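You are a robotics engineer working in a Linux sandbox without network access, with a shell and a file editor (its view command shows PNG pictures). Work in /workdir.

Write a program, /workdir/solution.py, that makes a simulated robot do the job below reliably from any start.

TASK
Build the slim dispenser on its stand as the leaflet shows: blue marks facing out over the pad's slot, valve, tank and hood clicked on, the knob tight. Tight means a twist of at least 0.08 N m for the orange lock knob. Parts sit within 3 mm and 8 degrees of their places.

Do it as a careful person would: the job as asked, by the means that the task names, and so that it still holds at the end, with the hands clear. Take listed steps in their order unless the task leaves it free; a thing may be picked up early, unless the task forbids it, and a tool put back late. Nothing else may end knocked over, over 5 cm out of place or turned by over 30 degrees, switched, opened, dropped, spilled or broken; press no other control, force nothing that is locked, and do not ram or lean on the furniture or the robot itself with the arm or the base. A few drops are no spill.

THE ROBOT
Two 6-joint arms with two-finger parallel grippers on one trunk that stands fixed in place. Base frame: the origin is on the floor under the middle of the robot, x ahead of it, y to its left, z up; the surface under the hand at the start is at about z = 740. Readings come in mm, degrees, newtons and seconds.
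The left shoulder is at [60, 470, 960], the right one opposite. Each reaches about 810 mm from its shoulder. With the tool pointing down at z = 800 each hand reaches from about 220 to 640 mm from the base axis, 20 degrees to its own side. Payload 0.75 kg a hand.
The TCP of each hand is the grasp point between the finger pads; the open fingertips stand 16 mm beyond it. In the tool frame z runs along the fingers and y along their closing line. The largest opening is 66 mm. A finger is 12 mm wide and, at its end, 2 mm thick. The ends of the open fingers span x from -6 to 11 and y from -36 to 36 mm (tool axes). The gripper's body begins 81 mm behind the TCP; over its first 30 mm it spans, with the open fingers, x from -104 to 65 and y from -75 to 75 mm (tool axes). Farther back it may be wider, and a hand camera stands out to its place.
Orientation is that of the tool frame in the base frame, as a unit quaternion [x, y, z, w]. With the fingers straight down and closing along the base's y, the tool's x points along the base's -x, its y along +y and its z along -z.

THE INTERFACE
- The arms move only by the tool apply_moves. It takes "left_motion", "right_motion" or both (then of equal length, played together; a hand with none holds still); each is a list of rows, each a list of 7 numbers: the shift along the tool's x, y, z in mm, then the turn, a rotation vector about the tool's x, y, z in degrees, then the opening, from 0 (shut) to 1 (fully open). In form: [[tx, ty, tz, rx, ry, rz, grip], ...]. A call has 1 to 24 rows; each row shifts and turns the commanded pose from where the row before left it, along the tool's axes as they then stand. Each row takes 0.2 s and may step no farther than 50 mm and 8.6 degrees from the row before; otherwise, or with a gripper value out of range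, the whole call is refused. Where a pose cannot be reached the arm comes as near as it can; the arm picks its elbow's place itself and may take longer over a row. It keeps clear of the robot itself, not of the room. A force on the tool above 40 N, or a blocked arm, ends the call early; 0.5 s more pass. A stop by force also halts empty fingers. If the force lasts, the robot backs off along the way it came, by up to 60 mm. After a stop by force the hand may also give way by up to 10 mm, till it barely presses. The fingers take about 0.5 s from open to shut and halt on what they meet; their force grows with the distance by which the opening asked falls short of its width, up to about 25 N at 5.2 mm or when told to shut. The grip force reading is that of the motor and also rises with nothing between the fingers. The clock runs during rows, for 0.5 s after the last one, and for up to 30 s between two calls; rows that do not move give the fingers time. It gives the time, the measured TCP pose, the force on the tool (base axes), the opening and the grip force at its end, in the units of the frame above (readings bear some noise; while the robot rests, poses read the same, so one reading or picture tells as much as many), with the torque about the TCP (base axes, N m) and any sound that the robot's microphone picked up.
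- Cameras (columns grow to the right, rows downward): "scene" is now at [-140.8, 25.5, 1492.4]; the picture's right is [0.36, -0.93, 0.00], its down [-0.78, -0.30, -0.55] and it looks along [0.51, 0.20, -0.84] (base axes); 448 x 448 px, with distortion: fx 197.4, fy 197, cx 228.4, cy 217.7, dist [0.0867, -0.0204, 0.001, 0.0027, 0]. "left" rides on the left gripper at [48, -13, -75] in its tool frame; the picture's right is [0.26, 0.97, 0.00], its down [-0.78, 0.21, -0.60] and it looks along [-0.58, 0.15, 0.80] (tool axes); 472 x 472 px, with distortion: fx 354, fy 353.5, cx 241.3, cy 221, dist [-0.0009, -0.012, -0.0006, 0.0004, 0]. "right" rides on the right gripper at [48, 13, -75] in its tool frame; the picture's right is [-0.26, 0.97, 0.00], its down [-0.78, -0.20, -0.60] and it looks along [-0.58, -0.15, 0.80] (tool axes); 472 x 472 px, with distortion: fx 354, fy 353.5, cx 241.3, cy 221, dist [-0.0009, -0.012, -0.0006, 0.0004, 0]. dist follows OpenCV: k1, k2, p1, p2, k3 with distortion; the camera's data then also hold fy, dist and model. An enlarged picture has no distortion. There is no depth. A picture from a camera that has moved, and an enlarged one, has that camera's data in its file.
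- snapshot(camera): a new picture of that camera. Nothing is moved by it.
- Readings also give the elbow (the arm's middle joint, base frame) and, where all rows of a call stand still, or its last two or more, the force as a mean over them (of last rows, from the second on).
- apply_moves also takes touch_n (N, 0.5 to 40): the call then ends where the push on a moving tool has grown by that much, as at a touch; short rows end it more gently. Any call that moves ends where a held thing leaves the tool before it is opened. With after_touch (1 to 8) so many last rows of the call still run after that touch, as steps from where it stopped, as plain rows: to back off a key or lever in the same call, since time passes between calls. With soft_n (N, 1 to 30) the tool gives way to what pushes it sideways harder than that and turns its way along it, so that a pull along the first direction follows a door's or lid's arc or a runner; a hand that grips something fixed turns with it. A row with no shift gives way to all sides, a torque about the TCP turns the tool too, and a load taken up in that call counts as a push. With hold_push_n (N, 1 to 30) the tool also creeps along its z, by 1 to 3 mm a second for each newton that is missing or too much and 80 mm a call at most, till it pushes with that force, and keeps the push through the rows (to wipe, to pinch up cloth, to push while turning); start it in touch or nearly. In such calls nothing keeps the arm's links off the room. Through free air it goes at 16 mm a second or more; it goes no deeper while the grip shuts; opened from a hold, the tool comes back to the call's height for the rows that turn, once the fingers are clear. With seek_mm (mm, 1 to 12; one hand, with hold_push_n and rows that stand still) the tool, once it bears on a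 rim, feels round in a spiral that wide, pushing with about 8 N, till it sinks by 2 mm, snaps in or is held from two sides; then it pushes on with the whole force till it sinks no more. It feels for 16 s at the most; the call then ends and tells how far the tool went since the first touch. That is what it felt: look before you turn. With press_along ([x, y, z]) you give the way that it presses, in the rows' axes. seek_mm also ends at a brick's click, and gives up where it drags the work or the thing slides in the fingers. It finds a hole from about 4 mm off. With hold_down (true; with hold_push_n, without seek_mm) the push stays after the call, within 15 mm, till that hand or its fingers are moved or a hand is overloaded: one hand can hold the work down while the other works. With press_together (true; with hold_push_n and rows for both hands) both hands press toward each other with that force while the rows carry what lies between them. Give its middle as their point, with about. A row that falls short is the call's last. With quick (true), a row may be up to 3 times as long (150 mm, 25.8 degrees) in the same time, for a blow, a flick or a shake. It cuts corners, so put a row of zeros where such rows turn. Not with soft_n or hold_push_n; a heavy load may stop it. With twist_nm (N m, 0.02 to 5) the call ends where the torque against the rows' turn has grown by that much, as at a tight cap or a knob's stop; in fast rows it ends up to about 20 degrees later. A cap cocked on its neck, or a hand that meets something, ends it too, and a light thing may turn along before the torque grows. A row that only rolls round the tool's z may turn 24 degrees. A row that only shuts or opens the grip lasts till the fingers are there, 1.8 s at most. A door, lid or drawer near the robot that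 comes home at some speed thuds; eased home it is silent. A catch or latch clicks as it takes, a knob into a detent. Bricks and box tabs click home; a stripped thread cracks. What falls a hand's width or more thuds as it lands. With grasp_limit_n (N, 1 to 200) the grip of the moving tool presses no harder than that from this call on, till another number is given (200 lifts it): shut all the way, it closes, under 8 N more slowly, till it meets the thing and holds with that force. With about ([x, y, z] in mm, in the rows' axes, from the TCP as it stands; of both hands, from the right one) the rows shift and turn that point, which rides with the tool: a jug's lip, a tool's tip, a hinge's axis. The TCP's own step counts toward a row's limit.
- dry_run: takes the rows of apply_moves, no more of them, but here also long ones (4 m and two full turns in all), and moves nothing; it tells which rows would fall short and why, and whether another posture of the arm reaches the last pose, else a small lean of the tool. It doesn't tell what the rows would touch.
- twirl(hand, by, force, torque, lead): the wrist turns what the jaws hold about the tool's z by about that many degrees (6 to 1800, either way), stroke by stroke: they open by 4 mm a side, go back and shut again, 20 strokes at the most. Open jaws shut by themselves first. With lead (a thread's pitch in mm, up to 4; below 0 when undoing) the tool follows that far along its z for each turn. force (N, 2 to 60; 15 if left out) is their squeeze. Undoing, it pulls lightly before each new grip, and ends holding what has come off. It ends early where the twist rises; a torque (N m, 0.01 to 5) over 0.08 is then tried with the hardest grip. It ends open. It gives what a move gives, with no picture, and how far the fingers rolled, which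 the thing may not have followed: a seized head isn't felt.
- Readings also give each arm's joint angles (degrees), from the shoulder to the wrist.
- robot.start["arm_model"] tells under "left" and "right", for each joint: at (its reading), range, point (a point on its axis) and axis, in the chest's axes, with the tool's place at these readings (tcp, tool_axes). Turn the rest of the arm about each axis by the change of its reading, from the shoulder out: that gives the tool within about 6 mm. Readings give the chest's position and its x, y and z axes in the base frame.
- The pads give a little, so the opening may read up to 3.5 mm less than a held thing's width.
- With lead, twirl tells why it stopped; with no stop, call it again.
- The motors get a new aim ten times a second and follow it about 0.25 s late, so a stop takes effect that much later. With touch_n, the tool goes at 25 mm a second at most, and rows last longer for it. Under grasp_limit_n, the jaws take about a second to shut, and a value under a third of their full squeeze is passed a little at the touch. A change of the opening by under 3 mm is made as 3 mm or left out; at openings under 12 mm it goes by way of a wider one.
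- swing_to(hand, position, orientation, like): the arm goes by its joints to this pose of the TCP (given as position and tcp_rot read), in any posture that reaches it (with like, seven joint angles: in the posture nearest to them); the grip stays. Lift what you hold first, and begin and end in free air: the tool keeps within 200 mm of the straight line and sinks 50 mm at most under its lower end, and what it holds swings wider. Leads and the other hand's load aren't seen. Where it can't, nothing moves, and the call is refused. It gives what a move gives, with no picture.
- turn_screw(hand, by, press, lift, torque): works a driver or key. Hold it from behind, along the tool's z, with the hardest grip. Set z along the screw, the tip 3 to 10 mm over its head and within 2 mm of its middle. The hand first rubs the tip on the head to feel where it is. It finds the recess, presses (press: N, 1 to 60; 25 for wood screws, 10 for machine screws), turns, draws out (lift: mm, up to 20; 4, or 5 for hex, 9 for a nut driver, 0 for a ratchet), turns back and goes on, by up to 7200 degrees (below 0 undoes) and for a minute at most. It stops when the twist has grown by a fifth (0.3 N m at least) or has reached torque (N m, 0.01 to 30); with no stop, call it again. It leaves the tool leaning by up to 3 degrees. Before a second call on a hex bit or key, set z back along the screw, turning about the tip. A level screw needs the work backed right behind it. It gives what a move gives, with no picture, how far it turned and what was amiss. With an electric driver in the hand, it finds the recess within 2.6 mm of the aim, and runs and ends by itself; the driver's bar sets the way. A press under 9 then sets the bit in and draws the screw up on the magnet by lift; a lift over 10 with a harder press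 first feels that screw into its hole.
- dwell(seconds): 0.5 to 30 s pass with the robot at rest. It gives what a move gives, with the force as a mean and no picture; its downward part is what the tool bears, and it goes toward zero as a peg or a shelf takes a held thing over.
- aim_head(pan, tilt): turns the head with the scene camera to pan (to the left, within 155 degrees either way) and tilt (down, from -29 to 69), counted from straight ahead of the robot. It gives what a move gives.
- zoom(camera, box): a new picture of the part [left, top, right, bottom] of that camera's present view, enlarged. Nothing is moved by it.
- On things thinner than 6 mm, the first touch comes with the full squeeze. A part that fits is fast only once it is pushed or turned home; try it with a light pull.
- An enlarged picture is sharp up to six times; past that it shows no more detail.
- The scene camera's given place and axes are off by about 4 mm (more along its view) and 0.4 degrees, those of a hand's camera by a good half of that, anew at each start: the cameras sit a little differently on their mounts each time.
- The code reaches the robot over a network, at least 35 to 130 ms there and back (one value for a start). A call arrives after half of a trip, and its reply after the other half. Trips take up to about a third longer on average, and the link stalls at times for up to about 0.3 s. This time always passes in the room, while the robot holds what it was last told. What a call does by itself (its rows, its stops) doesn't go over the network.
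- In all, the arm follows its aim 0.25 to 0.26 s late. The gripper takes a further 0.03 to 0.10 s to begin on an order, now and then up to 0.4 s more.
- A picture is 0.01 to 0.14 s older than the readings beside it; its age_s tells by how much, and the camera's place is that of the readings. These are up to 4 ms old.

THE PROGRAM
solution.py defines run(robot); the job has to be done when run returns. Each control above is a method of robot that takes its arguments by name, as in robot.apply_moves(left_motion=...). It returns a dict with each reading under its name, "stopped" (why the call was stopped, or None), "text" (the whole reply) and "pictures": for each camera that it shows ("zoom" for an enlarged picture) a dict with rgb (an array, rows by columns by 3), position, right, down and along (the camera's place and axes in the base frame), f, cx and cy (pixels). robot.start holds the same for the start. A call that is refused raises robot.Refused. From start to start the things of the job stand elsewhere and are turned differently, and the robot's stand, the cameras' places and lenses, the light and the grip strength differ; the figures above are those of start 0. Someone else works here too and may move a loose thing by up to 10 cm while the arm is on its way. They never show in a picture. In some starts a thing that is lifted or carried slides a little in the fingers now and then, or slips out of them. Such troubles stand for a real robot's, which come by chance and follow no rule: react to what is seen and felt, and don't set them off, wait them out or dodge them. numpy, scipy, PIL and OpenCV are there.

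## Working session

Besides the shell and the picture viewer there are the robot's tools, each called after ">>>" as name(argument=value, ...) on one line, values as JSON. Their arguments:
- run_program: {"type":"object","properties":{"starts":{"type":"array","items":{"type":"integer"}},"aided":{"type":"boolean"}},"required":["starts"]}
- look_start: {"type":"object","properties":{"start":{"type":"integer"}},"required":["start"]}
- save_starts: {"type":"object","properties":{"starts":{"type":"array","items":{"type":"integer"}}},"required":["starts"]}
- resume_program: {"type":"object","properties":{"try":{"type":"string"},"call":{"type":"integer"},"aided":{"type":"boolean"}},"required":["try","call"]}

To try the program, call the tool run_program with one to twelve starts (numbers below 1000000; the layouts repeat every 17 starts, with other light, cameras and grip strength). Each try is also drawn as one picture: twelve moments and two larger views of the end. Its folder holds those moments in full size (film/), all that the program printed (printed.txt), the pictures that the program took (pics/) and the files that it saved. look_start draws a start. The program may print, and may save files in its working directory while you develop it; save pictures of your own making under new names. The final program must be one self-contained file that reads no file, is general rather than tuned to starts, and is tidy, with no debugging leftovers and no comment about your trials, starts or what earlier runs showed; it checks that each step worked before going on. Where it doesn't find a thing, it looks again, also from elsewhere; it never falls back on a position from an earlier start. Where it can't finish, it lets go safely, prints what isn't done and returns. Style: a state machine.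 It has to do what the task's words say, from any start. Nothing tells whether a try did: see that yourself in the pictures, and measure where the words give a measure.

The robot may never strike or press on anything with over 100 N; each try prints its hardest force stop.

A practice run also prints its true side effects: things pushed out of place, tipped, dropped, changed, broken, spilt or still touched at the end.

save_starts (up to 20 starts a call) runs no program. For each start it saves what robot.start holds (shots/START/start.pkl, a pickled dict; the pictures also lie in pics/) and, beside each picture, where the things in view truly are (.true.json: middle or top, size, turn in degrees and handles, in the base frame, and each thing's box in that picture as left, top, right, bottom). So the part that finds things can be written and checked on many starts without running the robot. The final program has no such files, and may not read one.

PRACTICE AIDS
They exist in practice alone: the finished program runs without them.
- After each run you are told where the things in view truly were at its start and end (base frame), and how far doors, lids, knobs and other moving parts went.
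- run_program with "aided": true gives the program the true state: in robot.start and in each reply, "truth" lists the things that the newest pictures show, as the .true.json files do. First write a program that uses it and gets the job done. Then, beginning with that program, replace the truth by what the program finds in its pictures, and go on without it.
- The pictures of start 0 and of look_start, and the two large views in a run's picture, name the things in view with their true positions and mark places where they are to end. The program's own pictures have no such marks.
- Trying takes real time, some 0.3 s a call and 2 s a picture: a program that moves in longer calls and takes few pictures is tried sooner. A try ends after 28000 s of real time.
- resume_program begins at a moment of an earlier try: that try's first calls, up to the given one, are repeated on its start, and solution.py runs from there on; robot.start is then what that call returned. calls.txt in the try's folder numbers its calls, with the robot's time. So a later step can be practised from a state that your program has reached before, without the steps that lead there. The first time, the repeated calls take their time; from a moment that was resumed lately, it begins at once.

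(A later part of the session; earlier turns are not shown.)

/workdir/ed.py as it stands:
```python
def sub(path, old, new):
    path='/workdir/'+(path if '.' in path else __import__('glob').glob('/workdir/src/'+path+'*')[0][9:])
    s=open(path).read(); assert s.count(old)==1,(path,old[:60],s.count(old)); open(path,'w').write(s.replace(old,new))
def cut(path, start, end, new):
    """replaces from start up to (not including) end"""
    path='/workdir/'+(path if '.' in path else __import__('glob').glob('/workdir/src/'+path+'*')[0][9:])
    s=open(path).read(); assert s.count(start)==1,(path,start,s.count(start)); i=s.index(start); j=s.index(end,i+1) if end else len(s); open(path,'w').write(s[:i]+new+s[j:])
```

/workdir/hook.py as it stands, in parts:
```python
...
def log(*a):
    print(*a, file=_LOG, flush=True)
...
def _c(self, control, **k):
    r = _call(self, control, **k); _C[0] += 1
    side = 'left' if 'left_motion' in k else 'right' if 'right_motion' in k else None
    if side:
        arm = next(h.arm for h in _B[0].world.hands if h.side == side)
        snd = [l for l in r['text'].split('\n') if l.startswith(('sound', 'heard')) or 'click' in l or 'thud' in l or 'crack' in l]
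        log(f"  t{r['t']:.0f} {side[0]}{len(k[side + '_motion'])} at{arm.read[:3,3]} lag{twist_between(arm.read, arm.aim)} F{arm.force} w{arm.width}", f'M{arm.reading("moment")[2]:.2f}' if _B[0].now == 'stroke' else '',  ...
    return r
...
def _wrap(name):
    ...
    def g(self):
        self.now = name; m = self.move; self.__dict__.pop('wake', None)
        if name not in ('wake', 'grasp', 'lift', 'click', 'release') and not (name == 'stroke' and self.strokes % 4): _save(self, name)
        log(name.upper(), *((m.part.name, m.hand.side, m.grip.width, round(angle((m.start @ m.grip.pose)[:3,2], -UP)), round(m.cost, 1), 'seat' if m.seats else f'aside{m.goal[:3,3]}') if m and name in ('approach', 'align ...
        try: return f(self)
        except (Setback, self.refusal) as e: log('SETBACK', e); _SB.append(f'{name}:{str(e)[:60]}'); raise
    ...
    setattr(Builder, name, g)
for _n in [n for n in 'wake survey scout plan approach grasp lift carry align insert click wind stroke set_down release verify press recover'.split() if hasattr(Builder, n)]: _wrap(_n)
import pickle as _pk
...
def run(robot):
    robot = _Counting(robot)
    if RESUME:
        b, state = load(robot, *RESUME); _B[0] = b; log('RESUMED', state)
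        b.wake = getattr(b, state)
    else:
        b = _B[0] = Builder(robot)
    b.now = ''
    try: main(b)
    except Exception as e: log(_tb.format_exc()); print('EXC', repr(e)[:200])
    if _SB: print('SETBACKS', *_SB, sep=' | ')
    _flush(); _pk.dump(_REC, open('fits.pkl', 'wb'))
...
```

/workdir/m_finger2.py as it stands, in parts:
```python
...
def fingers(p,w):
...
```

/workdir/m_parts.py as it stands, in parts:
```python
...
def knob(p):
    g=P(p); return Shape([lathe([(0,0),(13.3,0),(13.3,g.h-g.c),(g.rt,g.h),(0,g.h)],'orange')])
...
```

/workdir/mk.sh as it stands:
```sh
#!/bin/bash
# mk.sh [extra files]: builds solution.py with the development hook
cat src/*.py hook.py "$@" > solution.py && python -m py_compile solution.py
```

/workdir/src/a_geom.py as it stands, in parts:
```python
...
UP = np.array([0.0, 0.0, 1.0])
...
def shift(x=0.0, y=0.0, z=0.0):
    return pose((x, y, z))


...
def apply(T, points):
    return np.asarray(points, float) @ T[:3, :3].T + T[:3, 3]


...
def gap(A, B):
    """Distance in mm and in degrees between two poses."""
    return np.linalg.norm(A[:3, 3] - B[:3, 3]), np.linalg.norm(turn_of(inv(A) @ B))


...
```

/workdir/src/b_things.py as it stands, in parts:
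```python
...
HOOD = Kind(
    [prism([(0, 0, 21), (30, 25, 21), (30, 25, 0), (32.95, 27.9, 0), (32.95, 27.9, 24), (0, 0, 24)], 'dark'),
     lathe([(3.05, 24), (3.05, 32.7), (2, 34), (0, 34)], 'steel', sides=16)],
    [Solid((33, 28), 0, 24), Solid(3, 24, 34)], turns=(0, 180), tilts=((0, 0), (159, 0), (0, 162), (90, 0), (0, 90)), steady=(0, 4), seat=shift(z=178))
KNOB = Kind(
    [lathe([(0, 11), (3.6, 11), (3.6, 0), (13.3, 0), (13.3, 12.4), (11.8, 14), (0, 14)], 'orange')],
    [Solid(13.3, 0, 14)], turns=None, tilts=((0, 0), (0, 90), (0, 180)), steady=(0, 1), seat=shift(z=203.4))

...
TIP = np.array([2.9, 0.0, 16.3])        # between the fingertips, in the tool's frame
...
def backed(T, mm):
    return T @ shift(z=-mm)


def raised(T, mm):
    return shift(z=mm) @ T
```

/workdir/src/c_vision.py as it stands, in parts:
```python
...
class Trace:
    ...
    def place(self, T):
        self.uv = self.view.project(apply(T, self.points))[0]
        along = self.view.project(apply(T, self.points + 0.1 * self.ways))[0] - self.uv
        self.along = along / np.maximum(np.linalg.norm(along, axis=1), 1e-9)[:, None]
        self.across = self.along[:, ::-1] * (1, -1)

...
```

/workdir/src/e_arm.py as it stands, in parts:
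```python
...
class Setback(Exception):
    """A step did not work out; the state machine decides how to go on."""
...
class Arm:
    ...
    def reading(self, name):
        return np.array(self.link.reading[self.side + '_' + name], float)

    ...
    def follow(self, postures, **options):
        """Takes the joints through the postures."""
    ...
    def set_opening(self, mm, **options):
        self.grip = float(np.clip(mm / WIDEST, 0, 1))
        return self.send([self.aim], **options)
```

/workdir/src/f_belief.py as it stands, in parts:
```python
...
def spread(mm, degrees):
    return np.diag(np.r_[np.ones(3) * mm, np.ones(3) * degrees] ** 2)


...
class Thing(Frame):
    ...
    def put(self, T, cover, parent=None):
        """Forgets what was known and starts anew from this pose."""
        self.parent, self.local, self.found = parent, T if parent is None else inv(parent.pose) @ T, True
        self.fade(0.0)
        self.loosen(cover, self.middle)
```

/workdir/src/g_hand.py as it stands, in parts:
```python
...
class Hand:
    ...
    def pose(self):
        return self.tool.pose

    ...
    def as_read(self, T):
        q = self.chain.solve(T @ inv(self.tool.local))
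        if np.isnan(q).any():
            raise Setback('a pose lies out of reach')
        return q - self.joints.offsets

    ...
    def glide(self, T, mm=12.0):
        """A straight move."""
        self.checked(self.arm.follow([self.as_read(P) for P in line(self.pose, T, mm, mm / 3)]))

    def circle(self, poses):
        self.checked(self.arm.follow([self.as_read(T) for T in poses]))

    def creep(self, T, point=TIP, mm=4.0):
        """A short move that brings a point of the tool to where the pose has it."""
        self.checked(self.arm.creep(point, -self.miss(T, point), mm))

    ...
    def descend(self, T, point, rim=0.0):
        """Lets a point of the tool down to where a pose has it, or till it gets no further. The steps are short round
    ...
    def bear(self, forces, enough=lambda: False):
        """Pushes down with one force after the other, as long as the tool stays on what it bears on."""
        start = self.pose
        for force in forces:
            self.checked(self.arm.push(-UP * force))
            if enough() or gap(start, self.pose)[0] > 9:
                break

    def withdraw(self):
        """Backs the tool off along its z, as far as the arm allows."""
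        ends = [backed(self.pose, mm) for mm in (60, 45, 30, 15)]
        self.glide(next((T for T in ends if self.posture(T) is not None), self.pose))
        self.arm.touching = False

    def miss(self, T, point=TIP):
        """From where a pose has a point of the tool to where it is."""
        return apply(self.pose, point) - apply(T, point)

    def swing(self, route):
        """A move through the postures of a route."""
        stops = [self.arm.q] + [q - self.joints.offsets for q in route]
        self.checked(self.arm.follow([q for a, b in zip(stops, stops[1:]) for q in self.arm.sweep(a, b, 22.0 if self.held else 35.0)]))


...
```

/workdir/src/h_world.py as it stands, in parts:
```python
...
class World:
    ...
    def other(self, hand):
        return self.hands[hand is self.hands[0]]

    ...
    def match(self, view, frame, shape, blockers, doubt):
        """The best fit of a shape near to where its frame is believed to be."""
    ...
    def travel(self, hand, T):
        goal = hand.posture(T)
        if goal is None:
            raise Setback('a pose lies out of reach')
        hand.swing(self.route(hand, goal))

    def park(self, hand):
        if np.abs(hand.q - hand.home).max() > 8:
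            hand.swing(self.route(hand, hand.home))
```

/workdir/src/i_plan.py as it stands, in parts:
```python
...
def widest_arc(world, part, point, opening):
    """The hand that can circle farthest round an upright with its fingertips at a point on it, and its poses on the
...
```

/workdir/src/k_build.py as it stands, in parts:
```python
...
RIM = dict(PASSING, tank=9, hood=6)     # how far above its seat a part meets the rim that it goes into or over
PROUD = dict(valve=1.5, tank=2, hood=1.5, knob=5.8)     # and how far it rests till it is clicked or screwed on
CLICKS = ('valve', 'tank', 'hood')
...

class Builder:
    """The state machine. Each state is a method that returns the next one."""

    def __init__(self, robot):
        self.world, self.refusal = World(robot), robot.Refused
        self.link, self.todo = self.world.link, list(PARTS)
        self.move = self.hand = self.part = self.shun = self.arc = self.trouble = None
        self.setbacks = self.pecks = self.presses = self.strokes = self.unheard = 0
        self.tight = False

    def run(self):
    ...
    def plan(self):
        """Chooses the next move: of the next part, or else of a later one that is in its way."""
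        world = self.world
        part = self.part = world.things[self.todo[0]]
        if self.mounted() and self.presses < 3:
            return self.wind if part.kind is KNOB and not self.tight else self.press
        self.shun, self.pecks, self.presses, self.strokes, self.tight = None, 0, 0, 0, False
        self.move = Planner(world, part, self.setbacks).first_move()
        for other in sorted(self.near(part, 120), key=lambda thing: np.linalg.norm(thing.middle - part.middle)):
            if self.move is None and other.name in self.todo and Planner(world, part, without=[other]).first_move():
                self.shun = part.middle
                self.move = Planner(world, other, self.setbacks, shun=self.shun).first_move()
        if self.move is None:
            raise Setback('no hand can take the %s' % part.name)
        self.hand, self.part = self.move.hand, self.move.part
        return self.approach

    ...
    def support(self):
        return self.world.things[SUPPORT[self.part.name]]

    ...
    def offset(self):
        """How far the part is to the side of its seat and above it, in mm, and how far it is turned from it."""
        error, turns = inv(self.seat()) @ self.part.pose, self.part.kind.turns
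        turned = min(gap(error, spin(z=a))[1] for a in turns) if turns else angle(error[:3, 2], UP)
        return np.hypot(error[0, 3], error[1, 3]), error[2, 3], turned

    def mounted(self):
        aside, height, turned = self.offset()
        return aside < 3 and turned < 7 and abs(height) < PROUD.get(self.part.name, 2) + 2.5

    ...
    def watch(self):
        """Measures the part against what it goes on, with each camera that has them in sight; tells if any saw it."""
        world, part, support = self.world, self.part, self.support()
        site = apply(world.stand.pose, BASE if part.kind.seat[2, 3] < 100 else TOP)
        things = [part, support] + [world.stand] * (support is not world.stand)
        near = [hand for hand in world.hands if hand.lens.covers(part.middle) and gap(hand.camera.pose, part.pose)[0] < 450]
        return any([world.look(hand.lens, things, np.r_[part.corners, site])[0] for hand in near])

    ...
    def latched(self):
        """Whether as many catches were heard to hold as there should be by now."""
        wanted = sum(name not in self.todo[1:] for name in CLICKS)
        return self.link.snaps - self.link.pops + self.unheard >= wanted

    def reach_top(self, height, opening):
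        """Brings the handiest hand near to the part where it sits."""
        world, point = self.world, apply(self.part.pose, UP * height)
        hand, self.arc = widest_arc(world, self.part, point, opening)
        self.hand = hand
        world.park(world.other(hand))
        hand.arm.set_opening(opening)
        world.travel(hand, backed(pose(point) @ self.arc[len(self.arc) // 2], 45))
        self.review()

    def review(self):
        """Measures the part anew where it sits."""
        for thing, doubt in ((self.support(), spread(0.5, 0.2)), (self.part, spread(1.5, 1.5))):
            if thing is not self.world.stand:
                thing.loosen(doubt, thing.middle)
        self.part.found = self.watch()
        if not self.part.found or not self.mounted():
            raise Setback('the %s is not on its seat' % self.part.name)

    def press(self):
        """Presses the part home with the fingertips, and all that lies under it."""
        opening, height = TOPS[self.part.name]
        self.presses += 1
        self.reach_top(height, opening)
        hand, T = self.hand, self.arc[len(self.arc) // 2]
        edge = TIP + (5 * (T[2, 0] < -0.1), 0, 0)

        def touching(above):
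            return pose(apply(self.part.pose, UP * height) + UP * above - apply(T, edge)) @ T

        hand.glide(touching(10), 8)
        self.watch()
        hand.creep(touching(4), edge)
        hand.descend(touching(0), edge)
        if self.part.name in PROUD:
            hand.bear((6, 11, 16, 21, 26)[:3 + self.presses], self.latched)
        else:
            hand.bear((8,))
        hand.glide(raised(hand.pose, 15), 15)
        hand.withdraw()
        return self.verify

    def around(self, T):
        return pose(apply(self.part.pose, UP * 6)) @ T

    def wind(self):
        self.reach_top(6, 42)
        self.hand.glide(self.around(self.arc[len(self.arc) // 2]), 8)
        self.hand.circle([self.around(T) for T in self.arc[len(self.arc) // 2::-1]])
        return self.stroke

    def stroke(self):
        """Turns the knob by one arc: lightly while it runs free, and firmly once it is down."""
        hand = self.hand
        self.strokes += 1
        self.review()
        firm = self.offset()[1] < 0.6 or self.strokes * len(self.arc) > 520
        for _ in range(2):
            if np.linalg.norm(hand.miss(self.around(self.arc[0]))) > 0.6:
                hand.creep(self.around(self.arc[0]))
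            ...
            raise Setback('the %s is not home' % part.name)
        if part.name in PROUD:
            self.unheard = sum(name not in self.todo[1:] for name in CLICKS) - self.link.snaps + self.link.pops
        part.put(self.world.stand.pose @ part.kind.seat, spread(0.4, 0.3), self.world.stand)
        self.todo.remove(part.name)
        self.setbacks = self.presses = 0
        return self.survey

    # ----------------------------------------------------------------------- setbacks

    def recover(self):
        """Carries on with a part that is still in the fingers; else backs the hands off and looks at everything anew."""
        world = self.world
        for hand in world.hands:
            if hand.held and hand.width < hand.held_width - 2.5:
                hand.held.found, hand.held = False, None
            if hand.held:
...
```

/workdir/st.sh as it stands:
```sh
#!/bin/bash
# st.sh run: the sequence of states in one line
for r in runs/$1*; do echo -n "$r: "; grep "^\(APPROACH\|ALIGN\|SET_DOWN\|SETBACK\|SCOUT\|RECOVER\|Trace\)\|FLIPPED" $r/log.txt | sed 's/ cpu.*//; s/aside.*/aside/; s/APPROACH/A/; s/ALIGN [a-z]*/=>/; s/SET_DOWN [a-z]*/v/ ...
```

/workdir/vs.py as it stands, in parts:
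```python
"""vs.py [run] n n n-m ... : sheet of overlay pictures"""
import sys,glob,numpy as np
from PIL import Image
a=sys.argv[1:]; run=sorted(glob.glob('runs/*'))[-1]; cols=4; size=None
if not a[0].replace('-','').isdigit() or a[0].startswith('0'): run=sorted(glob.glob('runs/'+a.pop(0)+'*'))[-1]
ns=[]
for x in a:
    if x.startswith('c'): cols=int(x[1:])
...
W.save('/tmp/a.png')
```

```bash
cd /workdir
python - <<'EOF'
from ed import *
sub('b', "seat=shift(z=203.4)", "seat=shift(z=203)")
cut('k', "PROUD = dict(", "class Builder", '''PROUD = dict(valve=1.5, tank=1.5, hood=1.5, knob=6.2)   # and how far it rests till it is clicked or screwed on
CLICKS = ('valve', 'tank', 'hood')
TOPS = dict(                            # the opening and the height at which the fingertips press on a part
    nozzle=(17, 40), pump=(19, 36), valve=(0, 19), tank=(36, 152), pad=(0, 63), strainer=(31, 37), hood=(40, 24))
BASE = np.array(list(product((-48, 33), (-28, 28), (29, 52))))          # the regions that are watched while a part goes on
TOP = np.array(list(product((-33, 33), (-28, 28), (160, 187))))
TWIST = 0.11                            # N m; what the knob needs, with a margin for the reading
PATIENCE = 10                           # setbacks with one part before giving up


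''')
sub('k', '''        self.setbacks = self.pecks = self.presses = self.strokes = self.unheard = 0
        self.tight = False
''', '''        self.setbacks = self.pecks = self.presses = self.unheard = 0
        self.heights, self.twists, self.drag = [], [], None
''')
sub('k', '''        if self.mounted() and self.presses < 3:
            return self.wind if part.kind is KNOB and not self.tight else self.press
        self.shun, self.pecks, self.presses, self.strokes, self.tight = None, 0, 0, 0, False
''', '''        if self.mounted() and (self.presses < 4 or part.kind in (HOOD, KNOB)):      # pulling these would undo the stack
            return self.wind if part.kind is KNOB and not self.tight() else self.press
        self.shun, self.pecks, self.presses, self.heights, self.twists = None, 0, 0, [], []
''')
cut('k', "    def reach_top(self", "    def review(self", '''    def reach_top(self, thing, height, opening):
        """Brings the handiest hand near to the top of a part that sits in its place."""
        world, point = self.world, apply(thing.pose, UP * height)
        hand, self.arc = widest_arc(world, thing, point, opening)
        self.hand = hand
        world.park(world.other(hand))
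        hand.arm.set_opening(opening)
        world.travel(hand, backed(pose(point) @ self.arc[len(self.arc) // 2], 45))
        self.review()

''')
cut('k', "    def press(self", "    # ----------------------------------------------------------------------- setbacks", '''    def press(self):
        """Presses the part home with the fingertips, and all that lies under it. The catches do not take under a
        push on the knob, so the fingertips go on the hood to both sides of it."""
        thing = self.support() if self.part.kind is KNOB else self.part
        opening, height = TOPS[thing.name]
        self.presses += 1
        self.reach_top(thing, height, opening)
        hand, T = self.hand, self.arc[len(self.arc) // 2]
        edge = TIP + (5 * (T[2, 0] < -0.1), 0, 0)

        def touching(above):
            return pose(apply(thing.pose, UP * height) + UP * above - apply(T, edge)) @ T

        hand.glide(touching(10), 8)
        self.watch()
        hand.creep(touching(4), edge)
        hand.descend(touching(0), edge)
        if thing.name in CLICKS:
            hand.bear((6, 11, 16, 21, 26)[:3 + self.presses], self.latched)
        else:
            hand.bear((8,))
        hand.bear((3,))
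        hand.glide(raised(hand.pose, 15), 15)
        hand.withdraw()
        return self.verify

    def around(self, i, sunk=0.0):
        """A pose of the arc round the knob. Leaning fingers reach a little past its axis, so as not to slide off."""
        ahead = self.arc[i][:3, 2] * (1, 1, 0)
        return pose(apply(self.part.pose, UP * (4 + 3 * np.linalg.norm(ahead) - sunk)) + 5 * ahead) @ self.arc[i]

    def stroke(self, stops, grip):
        """Turns the knob along the arc with a grip of so many N. Gives the mean of the twists read at the stops after
        the first, or None where the fingers lost hold."""
        hand, first, twists = self.hand, stops[0], []
        here = min(range(len(self.arc)), key=lambda i: gap(self.arc[i], hand.pose)[1])
        hand.circle([self.around(i) for i in [*range(here, first, -1), first]])
        self.review()
        for _ in range(2):
            if np.linalg.norm(hand.miss(self.around(first))) > 0.6:
                hand.creep(self.around(first))
        hand.arm.touching = True
        if grip:
            hand.arm.set_opening(0, grasp_limit_n=grip)
        for start, end in zip(stops, stops[1:]):
            if hand.arm.follow([hand.as_read(self.around(i, (i - first) / (stops[-1] - first))) for i in range(start + 1, end + 1)]):
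                hand.arm.set_opening(42)
                hand.withdraw()
                return None
            twists.append(hand.twist_about(self.part.middle))
        hand.arm.set_opening(42)
        hand.arm.touching = False
        return np.mean(twists)

    def tight(self):
        return sum(twist > TWIST for twist in self.twists) >= 2

    def wind(self):
        """Brings the open fingers round the knob."""
        self.reach_top(self.part, 6, 42)
        self.hand.glide(self.around(len(self.arc) // 2), 8)
        self.drag = None
        return self.spin

    def spin(self):
        """Runs the knob down its thread, with a grip so light that it hardly rocks the stack."""
        if sum(height < 0.8 for height in self.heights) >= 3 or len(self.heights) * len(self.arc) > 640:
            return self.tighten
        held = self.stroke((0, len(self.arc) - 1), 1.5) is not None
        self.heights.append(self.offset()[1])
        return self.spin if held else self.wind

    def tighten(self):
        """Turns the knob on in short, firm strokes, which slip when it is tight. The twist on it is what the arm
        reads beyond its own drag, as felt with open fingers."""
        stops = np.unique(np.clip(len(self.arc) // 2 + np.array([-5, 0, 2, 4]), 0, len(self.arc) - 1))
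        if self.drag is None:
            self.drag = self.stroke(stops, 0)
            return self.wind if self.drag is None else self.tighten
        if len(self.twists) > 60:
            raise Setback('the knob does not get tight')
        twist = self.stroke(stops, min(9 + 1.5 * sum(twist > TWIST / 2 for twist in self.twists), 18))
        self.twists.append(0.0 if twist is None else twist - self.drag)
        if twist is None:
            return self.wind
        if not self.tight():
            return self.tighten
        self.hand.withdraw()
        return self.verify

    def verify(self):
        """Goes on to the next part only when this one is seen to be home and heard to be fast."""
        part = self.part
        self.review()
        if part.kind is KNOB and not self.tight():
            return self.wind
        height, fast = self.offset()[1], self.latched() or part.name not in PROUD
        if self.presses < 4 and not (fast and (height < 1.3 or part.kind is KNOB or self.presses > 1)):
            return self.press
        if height > 2.5 or not (fast or self.setbacks > 2):
            raise Setback('the %s does not go home' % part.name)
        if part.name in PROUD:
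            self.unheard = sum(name not in self.todo[1:] for name in CLICKS) - self.link.snaps + self.link.pops
        part.put(self.world.stand.pose @ part.kind.seat, spread(0.4, 0.3), self.world.stand)
        self.todo.remove(part.name)
        self.setbacks = self.presses = 0
        return self.survey

''')
sub('g', '''    def swing(self, route):''', '''    def twist_about(self, point):
        """The torque on the tool about the upright through a point, in N m."""
        return self.arm.reading('moment')[2] + np.cross(self.pose[:3, 3] - point, self.arm.force)[2] / 1000

    def swing(self, route):''')
sub('k', "def spin(self):", "def run_down(self):")
sub('k', "        return self.spin\n", "        return self.run_down\n")
sub('k', "return self.spin if held", "return self.run_down if held")
sub('hook.py', "insert click wind stroke set_down", "insert click wind run_down tighten set_down")
sub('hook.py', "if name in ('stroke', 'press', 'verify', 'release', 'insert', 'click') else ())", "if name in ('run_down', 'press', 'verify', 'release', 'insert', 'click') else (np.array(self.offset()), self.drag, np.round(self.twists[-1:], 2).tolist()) if name == 'tighten' else ())")
sub('hook.py', "not (name == 'stroke' and self.strokes % 4)", "not (name == 'run_down' and len(self.heights) % 4)")
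sub('hook.py', "if _B[0].now == 'stroke' else ''", "if _B[0].now in ('run_down', 'tighten') else ''")
sub('hook.py', "    if _SB: print('SETBACKS'", "    print('snaps', b.link.snaps, 'pops', b.link.pops, 'unheard', b.unheard, 'twists', np.round(b.twists, 2).tolist()[-6:], 'strokes', len(b.heights), len(b.twists))\n    if _SB: print('SETBACKS'")
EOF
cat > kn.sh <<'EOF'
#!/bin/bash
# kn.sh run: the knob's strokes, one item each
for r in runs/$1*; do echo -n "$r "; awk '/^(INSERT knob|RESUMED)/{f=1} f' $r/log.txt | python -c "
import sys,re
for l in sys.stdin:
    m=re.match(r'(RUN_DOWN|PRESS|VERIFY|RELEASE) knob \[(.*?)\] (\d+) (\d+)',l)
    if m: a=m[2].split(); print(f'{m[1][:3] if m[1]!=\"RUN_DOWN\" else \"\"}{a[1]}',end=' ')
    m=re.match(r'TIGHTEN \[(.*?)\] (\S+) (\S+)',l)
    if m: print('T'+m[1].split()[1]+m[3],end=' ')
    if l.startswith('WIND'): print('WIND',end=' ')
    if 'stopped' in l: print('STOP',end=' ')
    if 'heard' in l: print('<'+l.split('heard: ')[1].strip()+'>',end='')
    if l.startswith('SETBACK'): print('!!'+l[8:50].strip(),end='')
print()" | sed 's/  */ /g' | cut -c1-${W:-1500}; done
EOF
./mk.sh
```

```text
(no output)
```

>>> run_program(starts=[9,4], aided=true)

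```text
start 9: the program ran to its end; ended at 1103 s after 489 calls; force stops 0; side effects: none; picture: runs/037_start9/film.png
truly, at the start (base frame, mm): white nozzle middle [439.0, -43.0, 760.0], turned -172.0 degrees; blue pump middle [375.0, -150.0, 784.0], turned -90.0 degrees; grey push pad middle [485.0, -105.0, 775.0], turned -90.0 degrees; yellow strainer middle [313.0, -133.0, 758.0], turned -160.0 degrees; red valve middle [375.0, -200.0, 776.0], turned -90.0 degrees; dispenser tank body middle [320.0, 21.0, 768.0], turned -67.0 degrees; tank hood middle [427.0, 175.0, 757.0], turned 107.0 degrees; orange lock knob middle [347.0, 181.0, 747.0], turned 20.0 degrees; dispenser leaflet middle [654.0, -47.0, 873.0], turned -88.0 degrees
truly, at the end (base frame, mm): white nozzle middle [470.0, 40.0, 782.0], turned -178.0 degrees; grey push pad middle [485.0, -105.0, 775.0], turned -90.0 degrees; yellow strainer middle [313.0, -133.0, 758.0], turned -160.0 degrees; dispenser tank body middle [470.0, 40.0, 853.0], turned -91.0 degrees; tank hood middle [427.0, 175.0, 757.0], turned 107.0 degrees; orange lock knob middle [347.0, 181.0, 747.0], turned 20.0 degrees; blue cartridge middle [450.0, 520.0, 772.0], turned -90.0 degrees; chrome push cap middle [490.0, 690.0, 861.0], turned -90.0 degrees
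truly, parts that move: light switch rocker turns from -7 (shut) to 7 (open) degrees: 7 at the start, 7 to 7 on the way, 7 at the end
Not fitted: tank, pad, strainer, hood, knob; the tank is not where it was.
snaps 1 pops 0 unheard 0 twists [] strokes 0 0
SETBACKS | approach:the nozzle is not where it was | press:the tank is not on its seat | scout:the tank is nowhere to be seen | scout:the tank is nowhere to be seen | scout:the tank is nowhere to be seen | approach:the tank is not where it was | approach:the tank is not where it was | scout:the tank is nowhere to be seen | scout:the tank is nowhere to be seen | scout:the tank is nowhere to be seen | approach:the tank is not where it was

start 4: the program ran to its end; ended at 434 s after 395 calls; force stops 0; side effects: none; picture: runs/037_start4/film.png
truly, at the start (base frame, mm): white nozzle middle [330.0, -211.0, 760.0], turned 49.0 degrees; blue pump middle [325.0, -100.0, 784.0], turned -90.0 degrees; grey push pad middle [435.0, -55.0, 775.0], turned -90.0 degrees; yellow strainer middle [293.0, 27.0, 758.0], turned -18.0 degrees; red valve middle [325.0, -150.0, 776.0], turned -90.0 degrees; dispenser tank body middle [340.0, 264.0, 768.0], turned 67.0 degrees; tank hood middle [306.0, 119.0, 757.0], turned 44.0 degrees; orange lock knob middle [465.0, 206.0, 747.0], turned -160.0 degrees; dispenser leaflet middle [639.0, 90.0, 873.0], turned -90.0 degrees
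truly, at the end (base frame, mm): grey push pad middle [348.0, 63.0, 747.0], turned -89.0 degrees; yellow strainer middle [293.0, 27.0, 758.0], turned -18.0 degrees; dispenser tank body middle [420.0, 90.0, 852.0], turned -90.0 degrees; tank hood middle [304.0, 121.0, 757.0], turned 46.0 degrees; orange lock knob middle [465.0, 206.0, 747.0], turned -160.0 degrees; blue cartridge middle [400.0, 570.0, 772.0], turned -90.0 degrees; chrome push cap middle [440.0, 740.0, 861.0], turned -90.0 degrees
truly, parts that move: light switch rocker turns from -7 (shut) to 7 (open) degrees: 7 at the start, 7 to 7 on the way, 7 at the end
Not fitted: pad, strainer, hood, knob; no hand can take the pad.
snaps 2 pops 0 unheard 0 twists [] strokes 0 0
SETBACKS | verify:the pad is not on its seat | plan:no hand can take the pad | plan:no hand can take the pad | plan:no hand can take the pad | plan:no hand can take the pad | plan:no hand can take the pad | plan:no hand can take the pad | plan:no hand can take the pad | plan:no hand can take the pad | plan:no hand can take the pad
```

```bash
cd /workdir; ./st.sh 037 | cut -c1-900; awk '/^INSERT tank/{f=1} f{print} /^SETBACK/&&f{exit}' runs/037_start9/log.txt | grep -v "None" | sed 's/  */ /g; s/\[ /[/g' | cut -c1-165 | tail -48
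```

```text
runs/037_start4: A nozzle R 24 35 0.6;=> R 23.9 35 0.5;A pump L 28 25 0.2;=> L 28.0 25 0.0;A valve R 22 35 0.4;=> R 21.9 35 0.4;A tank L 59 35 7.1 aside;v L 59.7 35 4.5 aside;A tank L 56 25 0.0;=> L 56.8 25 0.0;A pad L 46 55 3.4;=> L 46.4 55 1.3;SETBACK the pad is not on its;RECOVER;SETBACK no hand can take the pad;RECOVER;SETBACK no hand can take the pad;RECOVER;SETBACK no hand can take the pad;RECOVER;SETBACK no hand can take the pad;RECOVER;SETBACK no hand can take the pad;RECOVER;SETBACK no hand can take the pad;RECOVER;SETBACK no hand can take the pad;RECOVER;SETBACK no hand can take the pad;RECOVER;SETBACK no hand can take the pad;RECOVER;
runs/037_start9: A nozzle L 24 35 0.2;SETBACK the nozzle is not where it was;RECOVER;A nozzle R 24 4 7.0 aside;v R 24.1 5 5.0 aside;A nozzle R 24 29 0.7;=> R 23.9 29 0.4;A pump R 28 35 0.4;=> R 27.9 36 0.3;A valve R 22 35 0.3;=> R 21.9 35 0.2;A tank R 59 35 3.2;=> R 59.7 34 0.7;SETBACK the tank is not on its;RECOVER;SCOUT;SETBACK the tank is nowhere to be seen;RECOVER;SCOUT;SETBACK the tank is nowhere to be seen;RECOVER;SCOUT;SETBACK the tank is nowhere to be seen;RECOVER;SCOUT;A tank L 59 20 4.0;SETBACK the tank is not where it was;RECOVER;SCOUT;A tank L 59 35 5.1;SETBACK the tank is not where it was;RECOVER;SCOUT;SETBACK the tank is nowhere to be seen;RECOVER;SCOUT;SETBACK the tank is nowhere to be seen;RECOVER;SCOUT;SETBACK the tank is nowhere to be seen;RECOVER;SCOUT;A tank L 59 35 3.2;SETBACK the tank is not where it was;RECOVER;
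INSERT tank [0.9 9.6 0.7] 1 0 cpu71 #270
 t327 r1 at[463.8 24. 939.2] lag[-3.4 0.2 -2.7 0.1 0.4 0. ] F[1.1 0.6 -1. ] w58.2 
 t328 r1 at[462.1 24.8 938.2] lag[-3. -0.8 1. 0.3 0.4 0. ] F[2.2 0.8 0.2] w58.2 
 t329 r1 at[461.7 24.6 937.7] lag[-2.7 -0.6 4.1 0.3 0.3 -0.1] F[1.2 2.4 -0.9] w58.2 
 t329 r1 at[461.1 24.3 937.3] lag[-1. -1.8 2.4 0.3 0.3 -0. ] F[2.5 2.4 -0.6] w58.2 
 t331 r4 at[460.7 22.8 931.5] lag[-3.5 -2.5 -9.5 -0.8 1.2 0.4] F[1. 1.1 2.9] w58.2 
 TRUE body(469, 38, 854, 2)
 97 True tank s=0.76 p=1.00 v=0.62 d=[0.3 1.7 0.2 1.3 -0.1 -0.4] seat[-0.4 0.5 2. ] [1.3 -0.9 -0.5] inhand[-0.2 -0.1 0.2] [0.2 -1.4 -0. ]
 98 True tank s=0.85 p=1.00 v=0.88 d=[0.1 -0.4 0.1 -0.2 -0. 0.5] seat[-0.4 -0.2 2.1] [1.1 -0.9 -0. ] inhand[-0.2 -0.1 0.2] [0. -1.4 -0.1]
 98 True stand s=0.78 p=1.00 v=0.33 d=[0.1 0.1 -0. -0.1 0.1 -0. ] 
CLICK tank [0.5 2.1 1.5] 1 0 cpu72 #277
 t333 r4 at[460.9 22.7 930.9] lag[-6.8 -8.1 -32.9 -3.5 1.4 1.1] F[-1.5 0.4 15.1] w58.2 
 t334 r4 at[462.1 21.8 930. ] lag[-10.4 -11.5 -51. -5.2 2.4 1.8] F[-0.6 -0.9 22.1] w58.2 
 t336 r4 at[462.6 22.2 929.8] lag[-12.4 -17. -70. -7.3 2.5 2.4] F[-1.3 -1.7 28.5] w58.2 
 t337 r4 at[462.3 22.2 930.5] lag[-2.2 -1.9 -3. -0.2 0.5 0.2] F[1.9 -0.7 3.6] w58.2 
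RELEASE tank [4.3 0.6 1.4] 1 0 cpu72 #281
 t338 r1 at[462.2 22.3 930.9] lag[-2.1 -2. -3.4 -0.2 0.5 0.2] F[1.8 0.5 1.2] w66.0 
 t340 r6 at[460.4 -24.4 971.1] lag[1.9 -5.3 9.5 0.6 -0.7 0.1] F[3.3 3.5 -0.6] w66.0 
VERIFY tank [4.3 0.6 1.4] 1 0 cpu72 #283
 TRUE body(470, 40, 853, 0)
 99 True tank s=0.84 p=1.00 v=0.87 d=[-0.6 4.4 1.1 -0.4 1.2 -0.9] seat[0.1 -0. 1.7] [-0.3 -0.2 -0.8]
 99 True stand s=0.84 p=1.00 v=0.33 d=[0. 0.1 0.1 -0.2 -0.1 -0.1] 
PRESS tank [0.1 1.7 0.9] 1 0 cpu72 #284
 t346 r19 at[292.5 -468.7 1053.8] lag[1.3 -5.2 0.9 -1.1 0.3 -0.7] F[2.5 0.8 1. ] w66.0 
 t347 l1 at[478.9 111.8 837.2] lag[-0.2 1.8 -0.5 0.4 -0.2 -0.1] F[0.8 0.2 0.4] w36.0 
 t351 l15 at[454.6 56.9 991.4] lag[1.4 -1.9 0.2 -0. -0.5 0.3] F[-2.9 3.8 -0.7] w36.0 
SETBACK the tank is not on its seat
```

```bash
cd /workdir && awk '/^ALIGN pad/{f=1} f{print} /^SETBACK/&&f{exit}' runs/037_start4/log.txt | grep -v "None" | sed 's/  */ /g; s/\[ /[/g' | cut -c1-165 | tail -42
```

```text
ALIGN pad left 46.4 55 1.3 seat cpu67 #310
 112 True pad s=0.74 p=1.00 v=0.95 d=[-0. 0. 0. 0. -0. 0.2] seat[-0.4 -2.9 49.5] [-0.3 0. -0. ] inhand[0. -0.1 -0.4] [0. 0.3 -0.1]
 113 True pad s=0.74 p=0.90 v=0.41 d=[14.3 -1.6 -1.1 -0.1 0.5 -3.3] seat[2.9 -3.2 49.1] [-0.3 0.1 -0.8] inhand[-0. -0.1 -0.4] [0.2 0.3 0. ]
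 113 True stand s=0.53 p=1.00 v=0.42 d=[-11.1 4.5 -0.9 0. 0.3 2.9] 
 t364 l4 at[360.1 90.8 862.9] lag[-2.6 1.4 -5.8 0.4 0.8 -0.1] F[0.3 1.5 2. ] w44.9 
 114 True pad s=0.80 p=1.00 v=0.95 d=[-0.1 -0.1 0. -0.2 0. 0.2] seat[1.2 2.3 31.7] [0.3 -0.3 0.5] inhand[-0.1 -0.1 -0.2] [0.5 0.3 0.1]
 115 True pad s=0.46 p=0.74 v=0.69 d=[-1. 2.2 1.2 -0.2 -0.3 -0.3] seat[0.4 4.4 32.7] [0.2 -0.4 0.3] inhand[-0.1 -0.1 -0.2] [0.5 0.3 0.2]
 115 True stand s=0.72 p=1.00 v=0.37 d=[-0.3 -1.9 0.6 -0.4 -0.8 -0.4] 
 t366 l3 at[359.8 83.8 858.5] lag[-1.1 -1.8 -4. 0.3 0.7 -0.4] F[-0.7 3. 1.2] w44.9 
 116 True pad s=0.76 p=1.00 v=0.95 d=[-0.2 -0.1 0.1 -0.1 0. 0.2] seat[0.4 -2.2 28.3] [0.4 0. 0.8] inhand[-0.1 -0.1 -0.2] [0.4 0.4 0.1]
 117 False pad s=0.40 p=0.92 v=0.73 d=[-0.5 0.5 -0.1 -0. -0.5 -0.3] seat[0.4 -2.2 28.3] [0.4 0. 0.8] inhand[-0.1 -0.1 -0.2] [0.4 0.4 0.1]
 117 True stand s=0.72 p=1.00 v=0.36 d=[-0.1 -1.2 0.2 -0.1 -0.3 -0.3] 
 t368 l3 at[359. 86. 849.4] lag[-2.5 2.4 -7. 0.7 0.7 -0.3] F[0.6 -1. 0.2] w44.9 
 118 True pad s=0.79 p=1.00 v=0.95 d=[-0.1 -0. 0. -0.1 0. 0.3] seat[-0.4 -0.1 19.2] [0.1 0.1 0.9] inhand[-0.1 -0.1 -0.3] [0.4 0.4 0. ]
 119 True pad s=0.47 p=0.87 v=0.71 d=[0.5 0.6 -0. 0.1 -0.4 0.1] seat[0.1 0.4 19.2] [0.1 -0.1 1. ] inhand[-0.1 -0.1 -0.2] [0.4 0.4 0. ]
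 119 True stand s=0.73 p=1.00 v=0.34 d=[-0.2 -0.8 0.2 -0.1 -0.3 -0.1] 
INSERT pad [0.6 19.2 1. ] 2 0 cpu69 #321
 t370 l1 at[358.5 86.1 847.2] lag[-0.9 2.6 -6.4 0.6 0.7 -0.4] F[-0.2 -0.2 0.5] w44.9 
 t370 l1 at[358.4 85.6 845.6] lag[0.9 3.7 -6.4 0.4 0.7 -0.1] F[-0.7 -0.8 0. ] w44.9 
 t371 l1 at[358.6 85.2 844.1] lag[1. 4.2 -6.4 0.5 0.8 0.1] F[0.2 -0.2 1.6] w44.9 
 t372 l1 at[358.7 85.5 842.3] lag[0.9 3.9 -6.1 0.3 0.6 0.1] F[-0.1 0.6 1.7] w44.9 
 t373 l1 at[358.9 84.9 840.7] lag[0.7 4.5 -6.9 0.6 0.8 0.1] F[-0.1 -0.4 1.3] w44.9 
 t373 l1 at[359.7 85.3 837.7] lag[-0.1 4.1 -7.8 0.7 0.8 0.2] F[-0.1 -1. 0.8] w44.9 
 t374 l2 at[359.5 86.9 831.1] lag[0.1 2.6 -6.2 0.4 0.7 0. ] F[-0.4 0.9 1.7] w44.9 
 t375 l1 at[360. 84.7 831.1] lag[1.4 -0.3 -4.4 0.4 0.7 0. ] F[-0.8 2.2 1.5] w44.9 
 t376 l1 at[360.8 83.2 831.1] lag[0.7 0.7 -6.2 0.4 0.7 -0.1] F[-1.4 3.7 2.7] w44.9 
 t377 l4 at[360.9 83.1 830.9] lag[-4.1 5.3 -13.5 1.2 1.8 0.3] F[-1. 0.8 8.2] w44.9 
 120 True pad s=0.84 p=0.98 v=0.81 d=[-0.4 0.2 -0.1 0.3 1.9 0.9] seat[0.6 -2. 0.7] [0.4 1.8 1.7] inhand[0. 0. -0.2] [-0.5 2.2 -0.2]
 121 True pad s=0.84 p=0.98 v=0.80 d=[-0. -0. -0. 0. 0.1 0.1] seat[0.5 -2. 0.7] [0.4 1.9 1.7] inhand[0.1 0. -0.2] [-0.5 2.3 -0.2]
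 121 True stand s=0.46 p=1.00 v=0.18 d=[2.1 -1.2 3.6 -0.3 0.7 0. ] 
 122 True pad s=0.52 p=0.95 v=0.42 d=[0.3 0.1 1. -0.1 -0.8 -0. ] seat[-1.3 -0.9 -2.7] [0.4 1.3 1.8] inhand[-0. 0. -0.3] [-0.5 2. -0.2]
 122 True stand s=0.60 p=1.00 v=0.36 d=[-1.5 -0.4 -1.4 -0. -0.1 -0.4] 
RELEASE pad [1. -2.3 2.5] 2 0 cpu71 #334
 t380 l1 at[360.9 83.1 830.9] lag[-4.1 5.3 -13.5 1.1 1.8 0.1] F[-0.4 0.8 -0.3] w58.8 
 t382 l5 at[312.6 79.5 868.4] lag[-1.6 1.2 3.2 -0.1 0.6 -0.3] F[1.7 -2.9 -1.6] w58.8 
VERIFY pad [1. -2.3 2.5] 2 0 cpu71 #336
 TRUE hood(304, 121, 757, 0)
 123 True pad s=0.47 p=0.73 v=0.90 d=[-3.6 -2. 7.4 -0.4 -1.5 -0.2] seat[-2.5 -2.4 3.6] [-0.1 0.2 1.9]
 124 True pad s=0.54 p=0.86 v=0.81 d=[-0.2 0.5 1.5 -0.5 -0.4 -3.7] seat[-2.7 -2.4 5. ] [-0.4 -0.1 -1.1]
 124 True stand s=0.72 p=1.00 v=0.34 d=[-0.1 -0.2 -0.5 0.1 -0.6 0. ] 
SETBACK the pad is not on its seat
```

```bash
cd /workdir && python vs.py 037_start4 113 115 119-124 c4 s400
```

```text
(no output)
```

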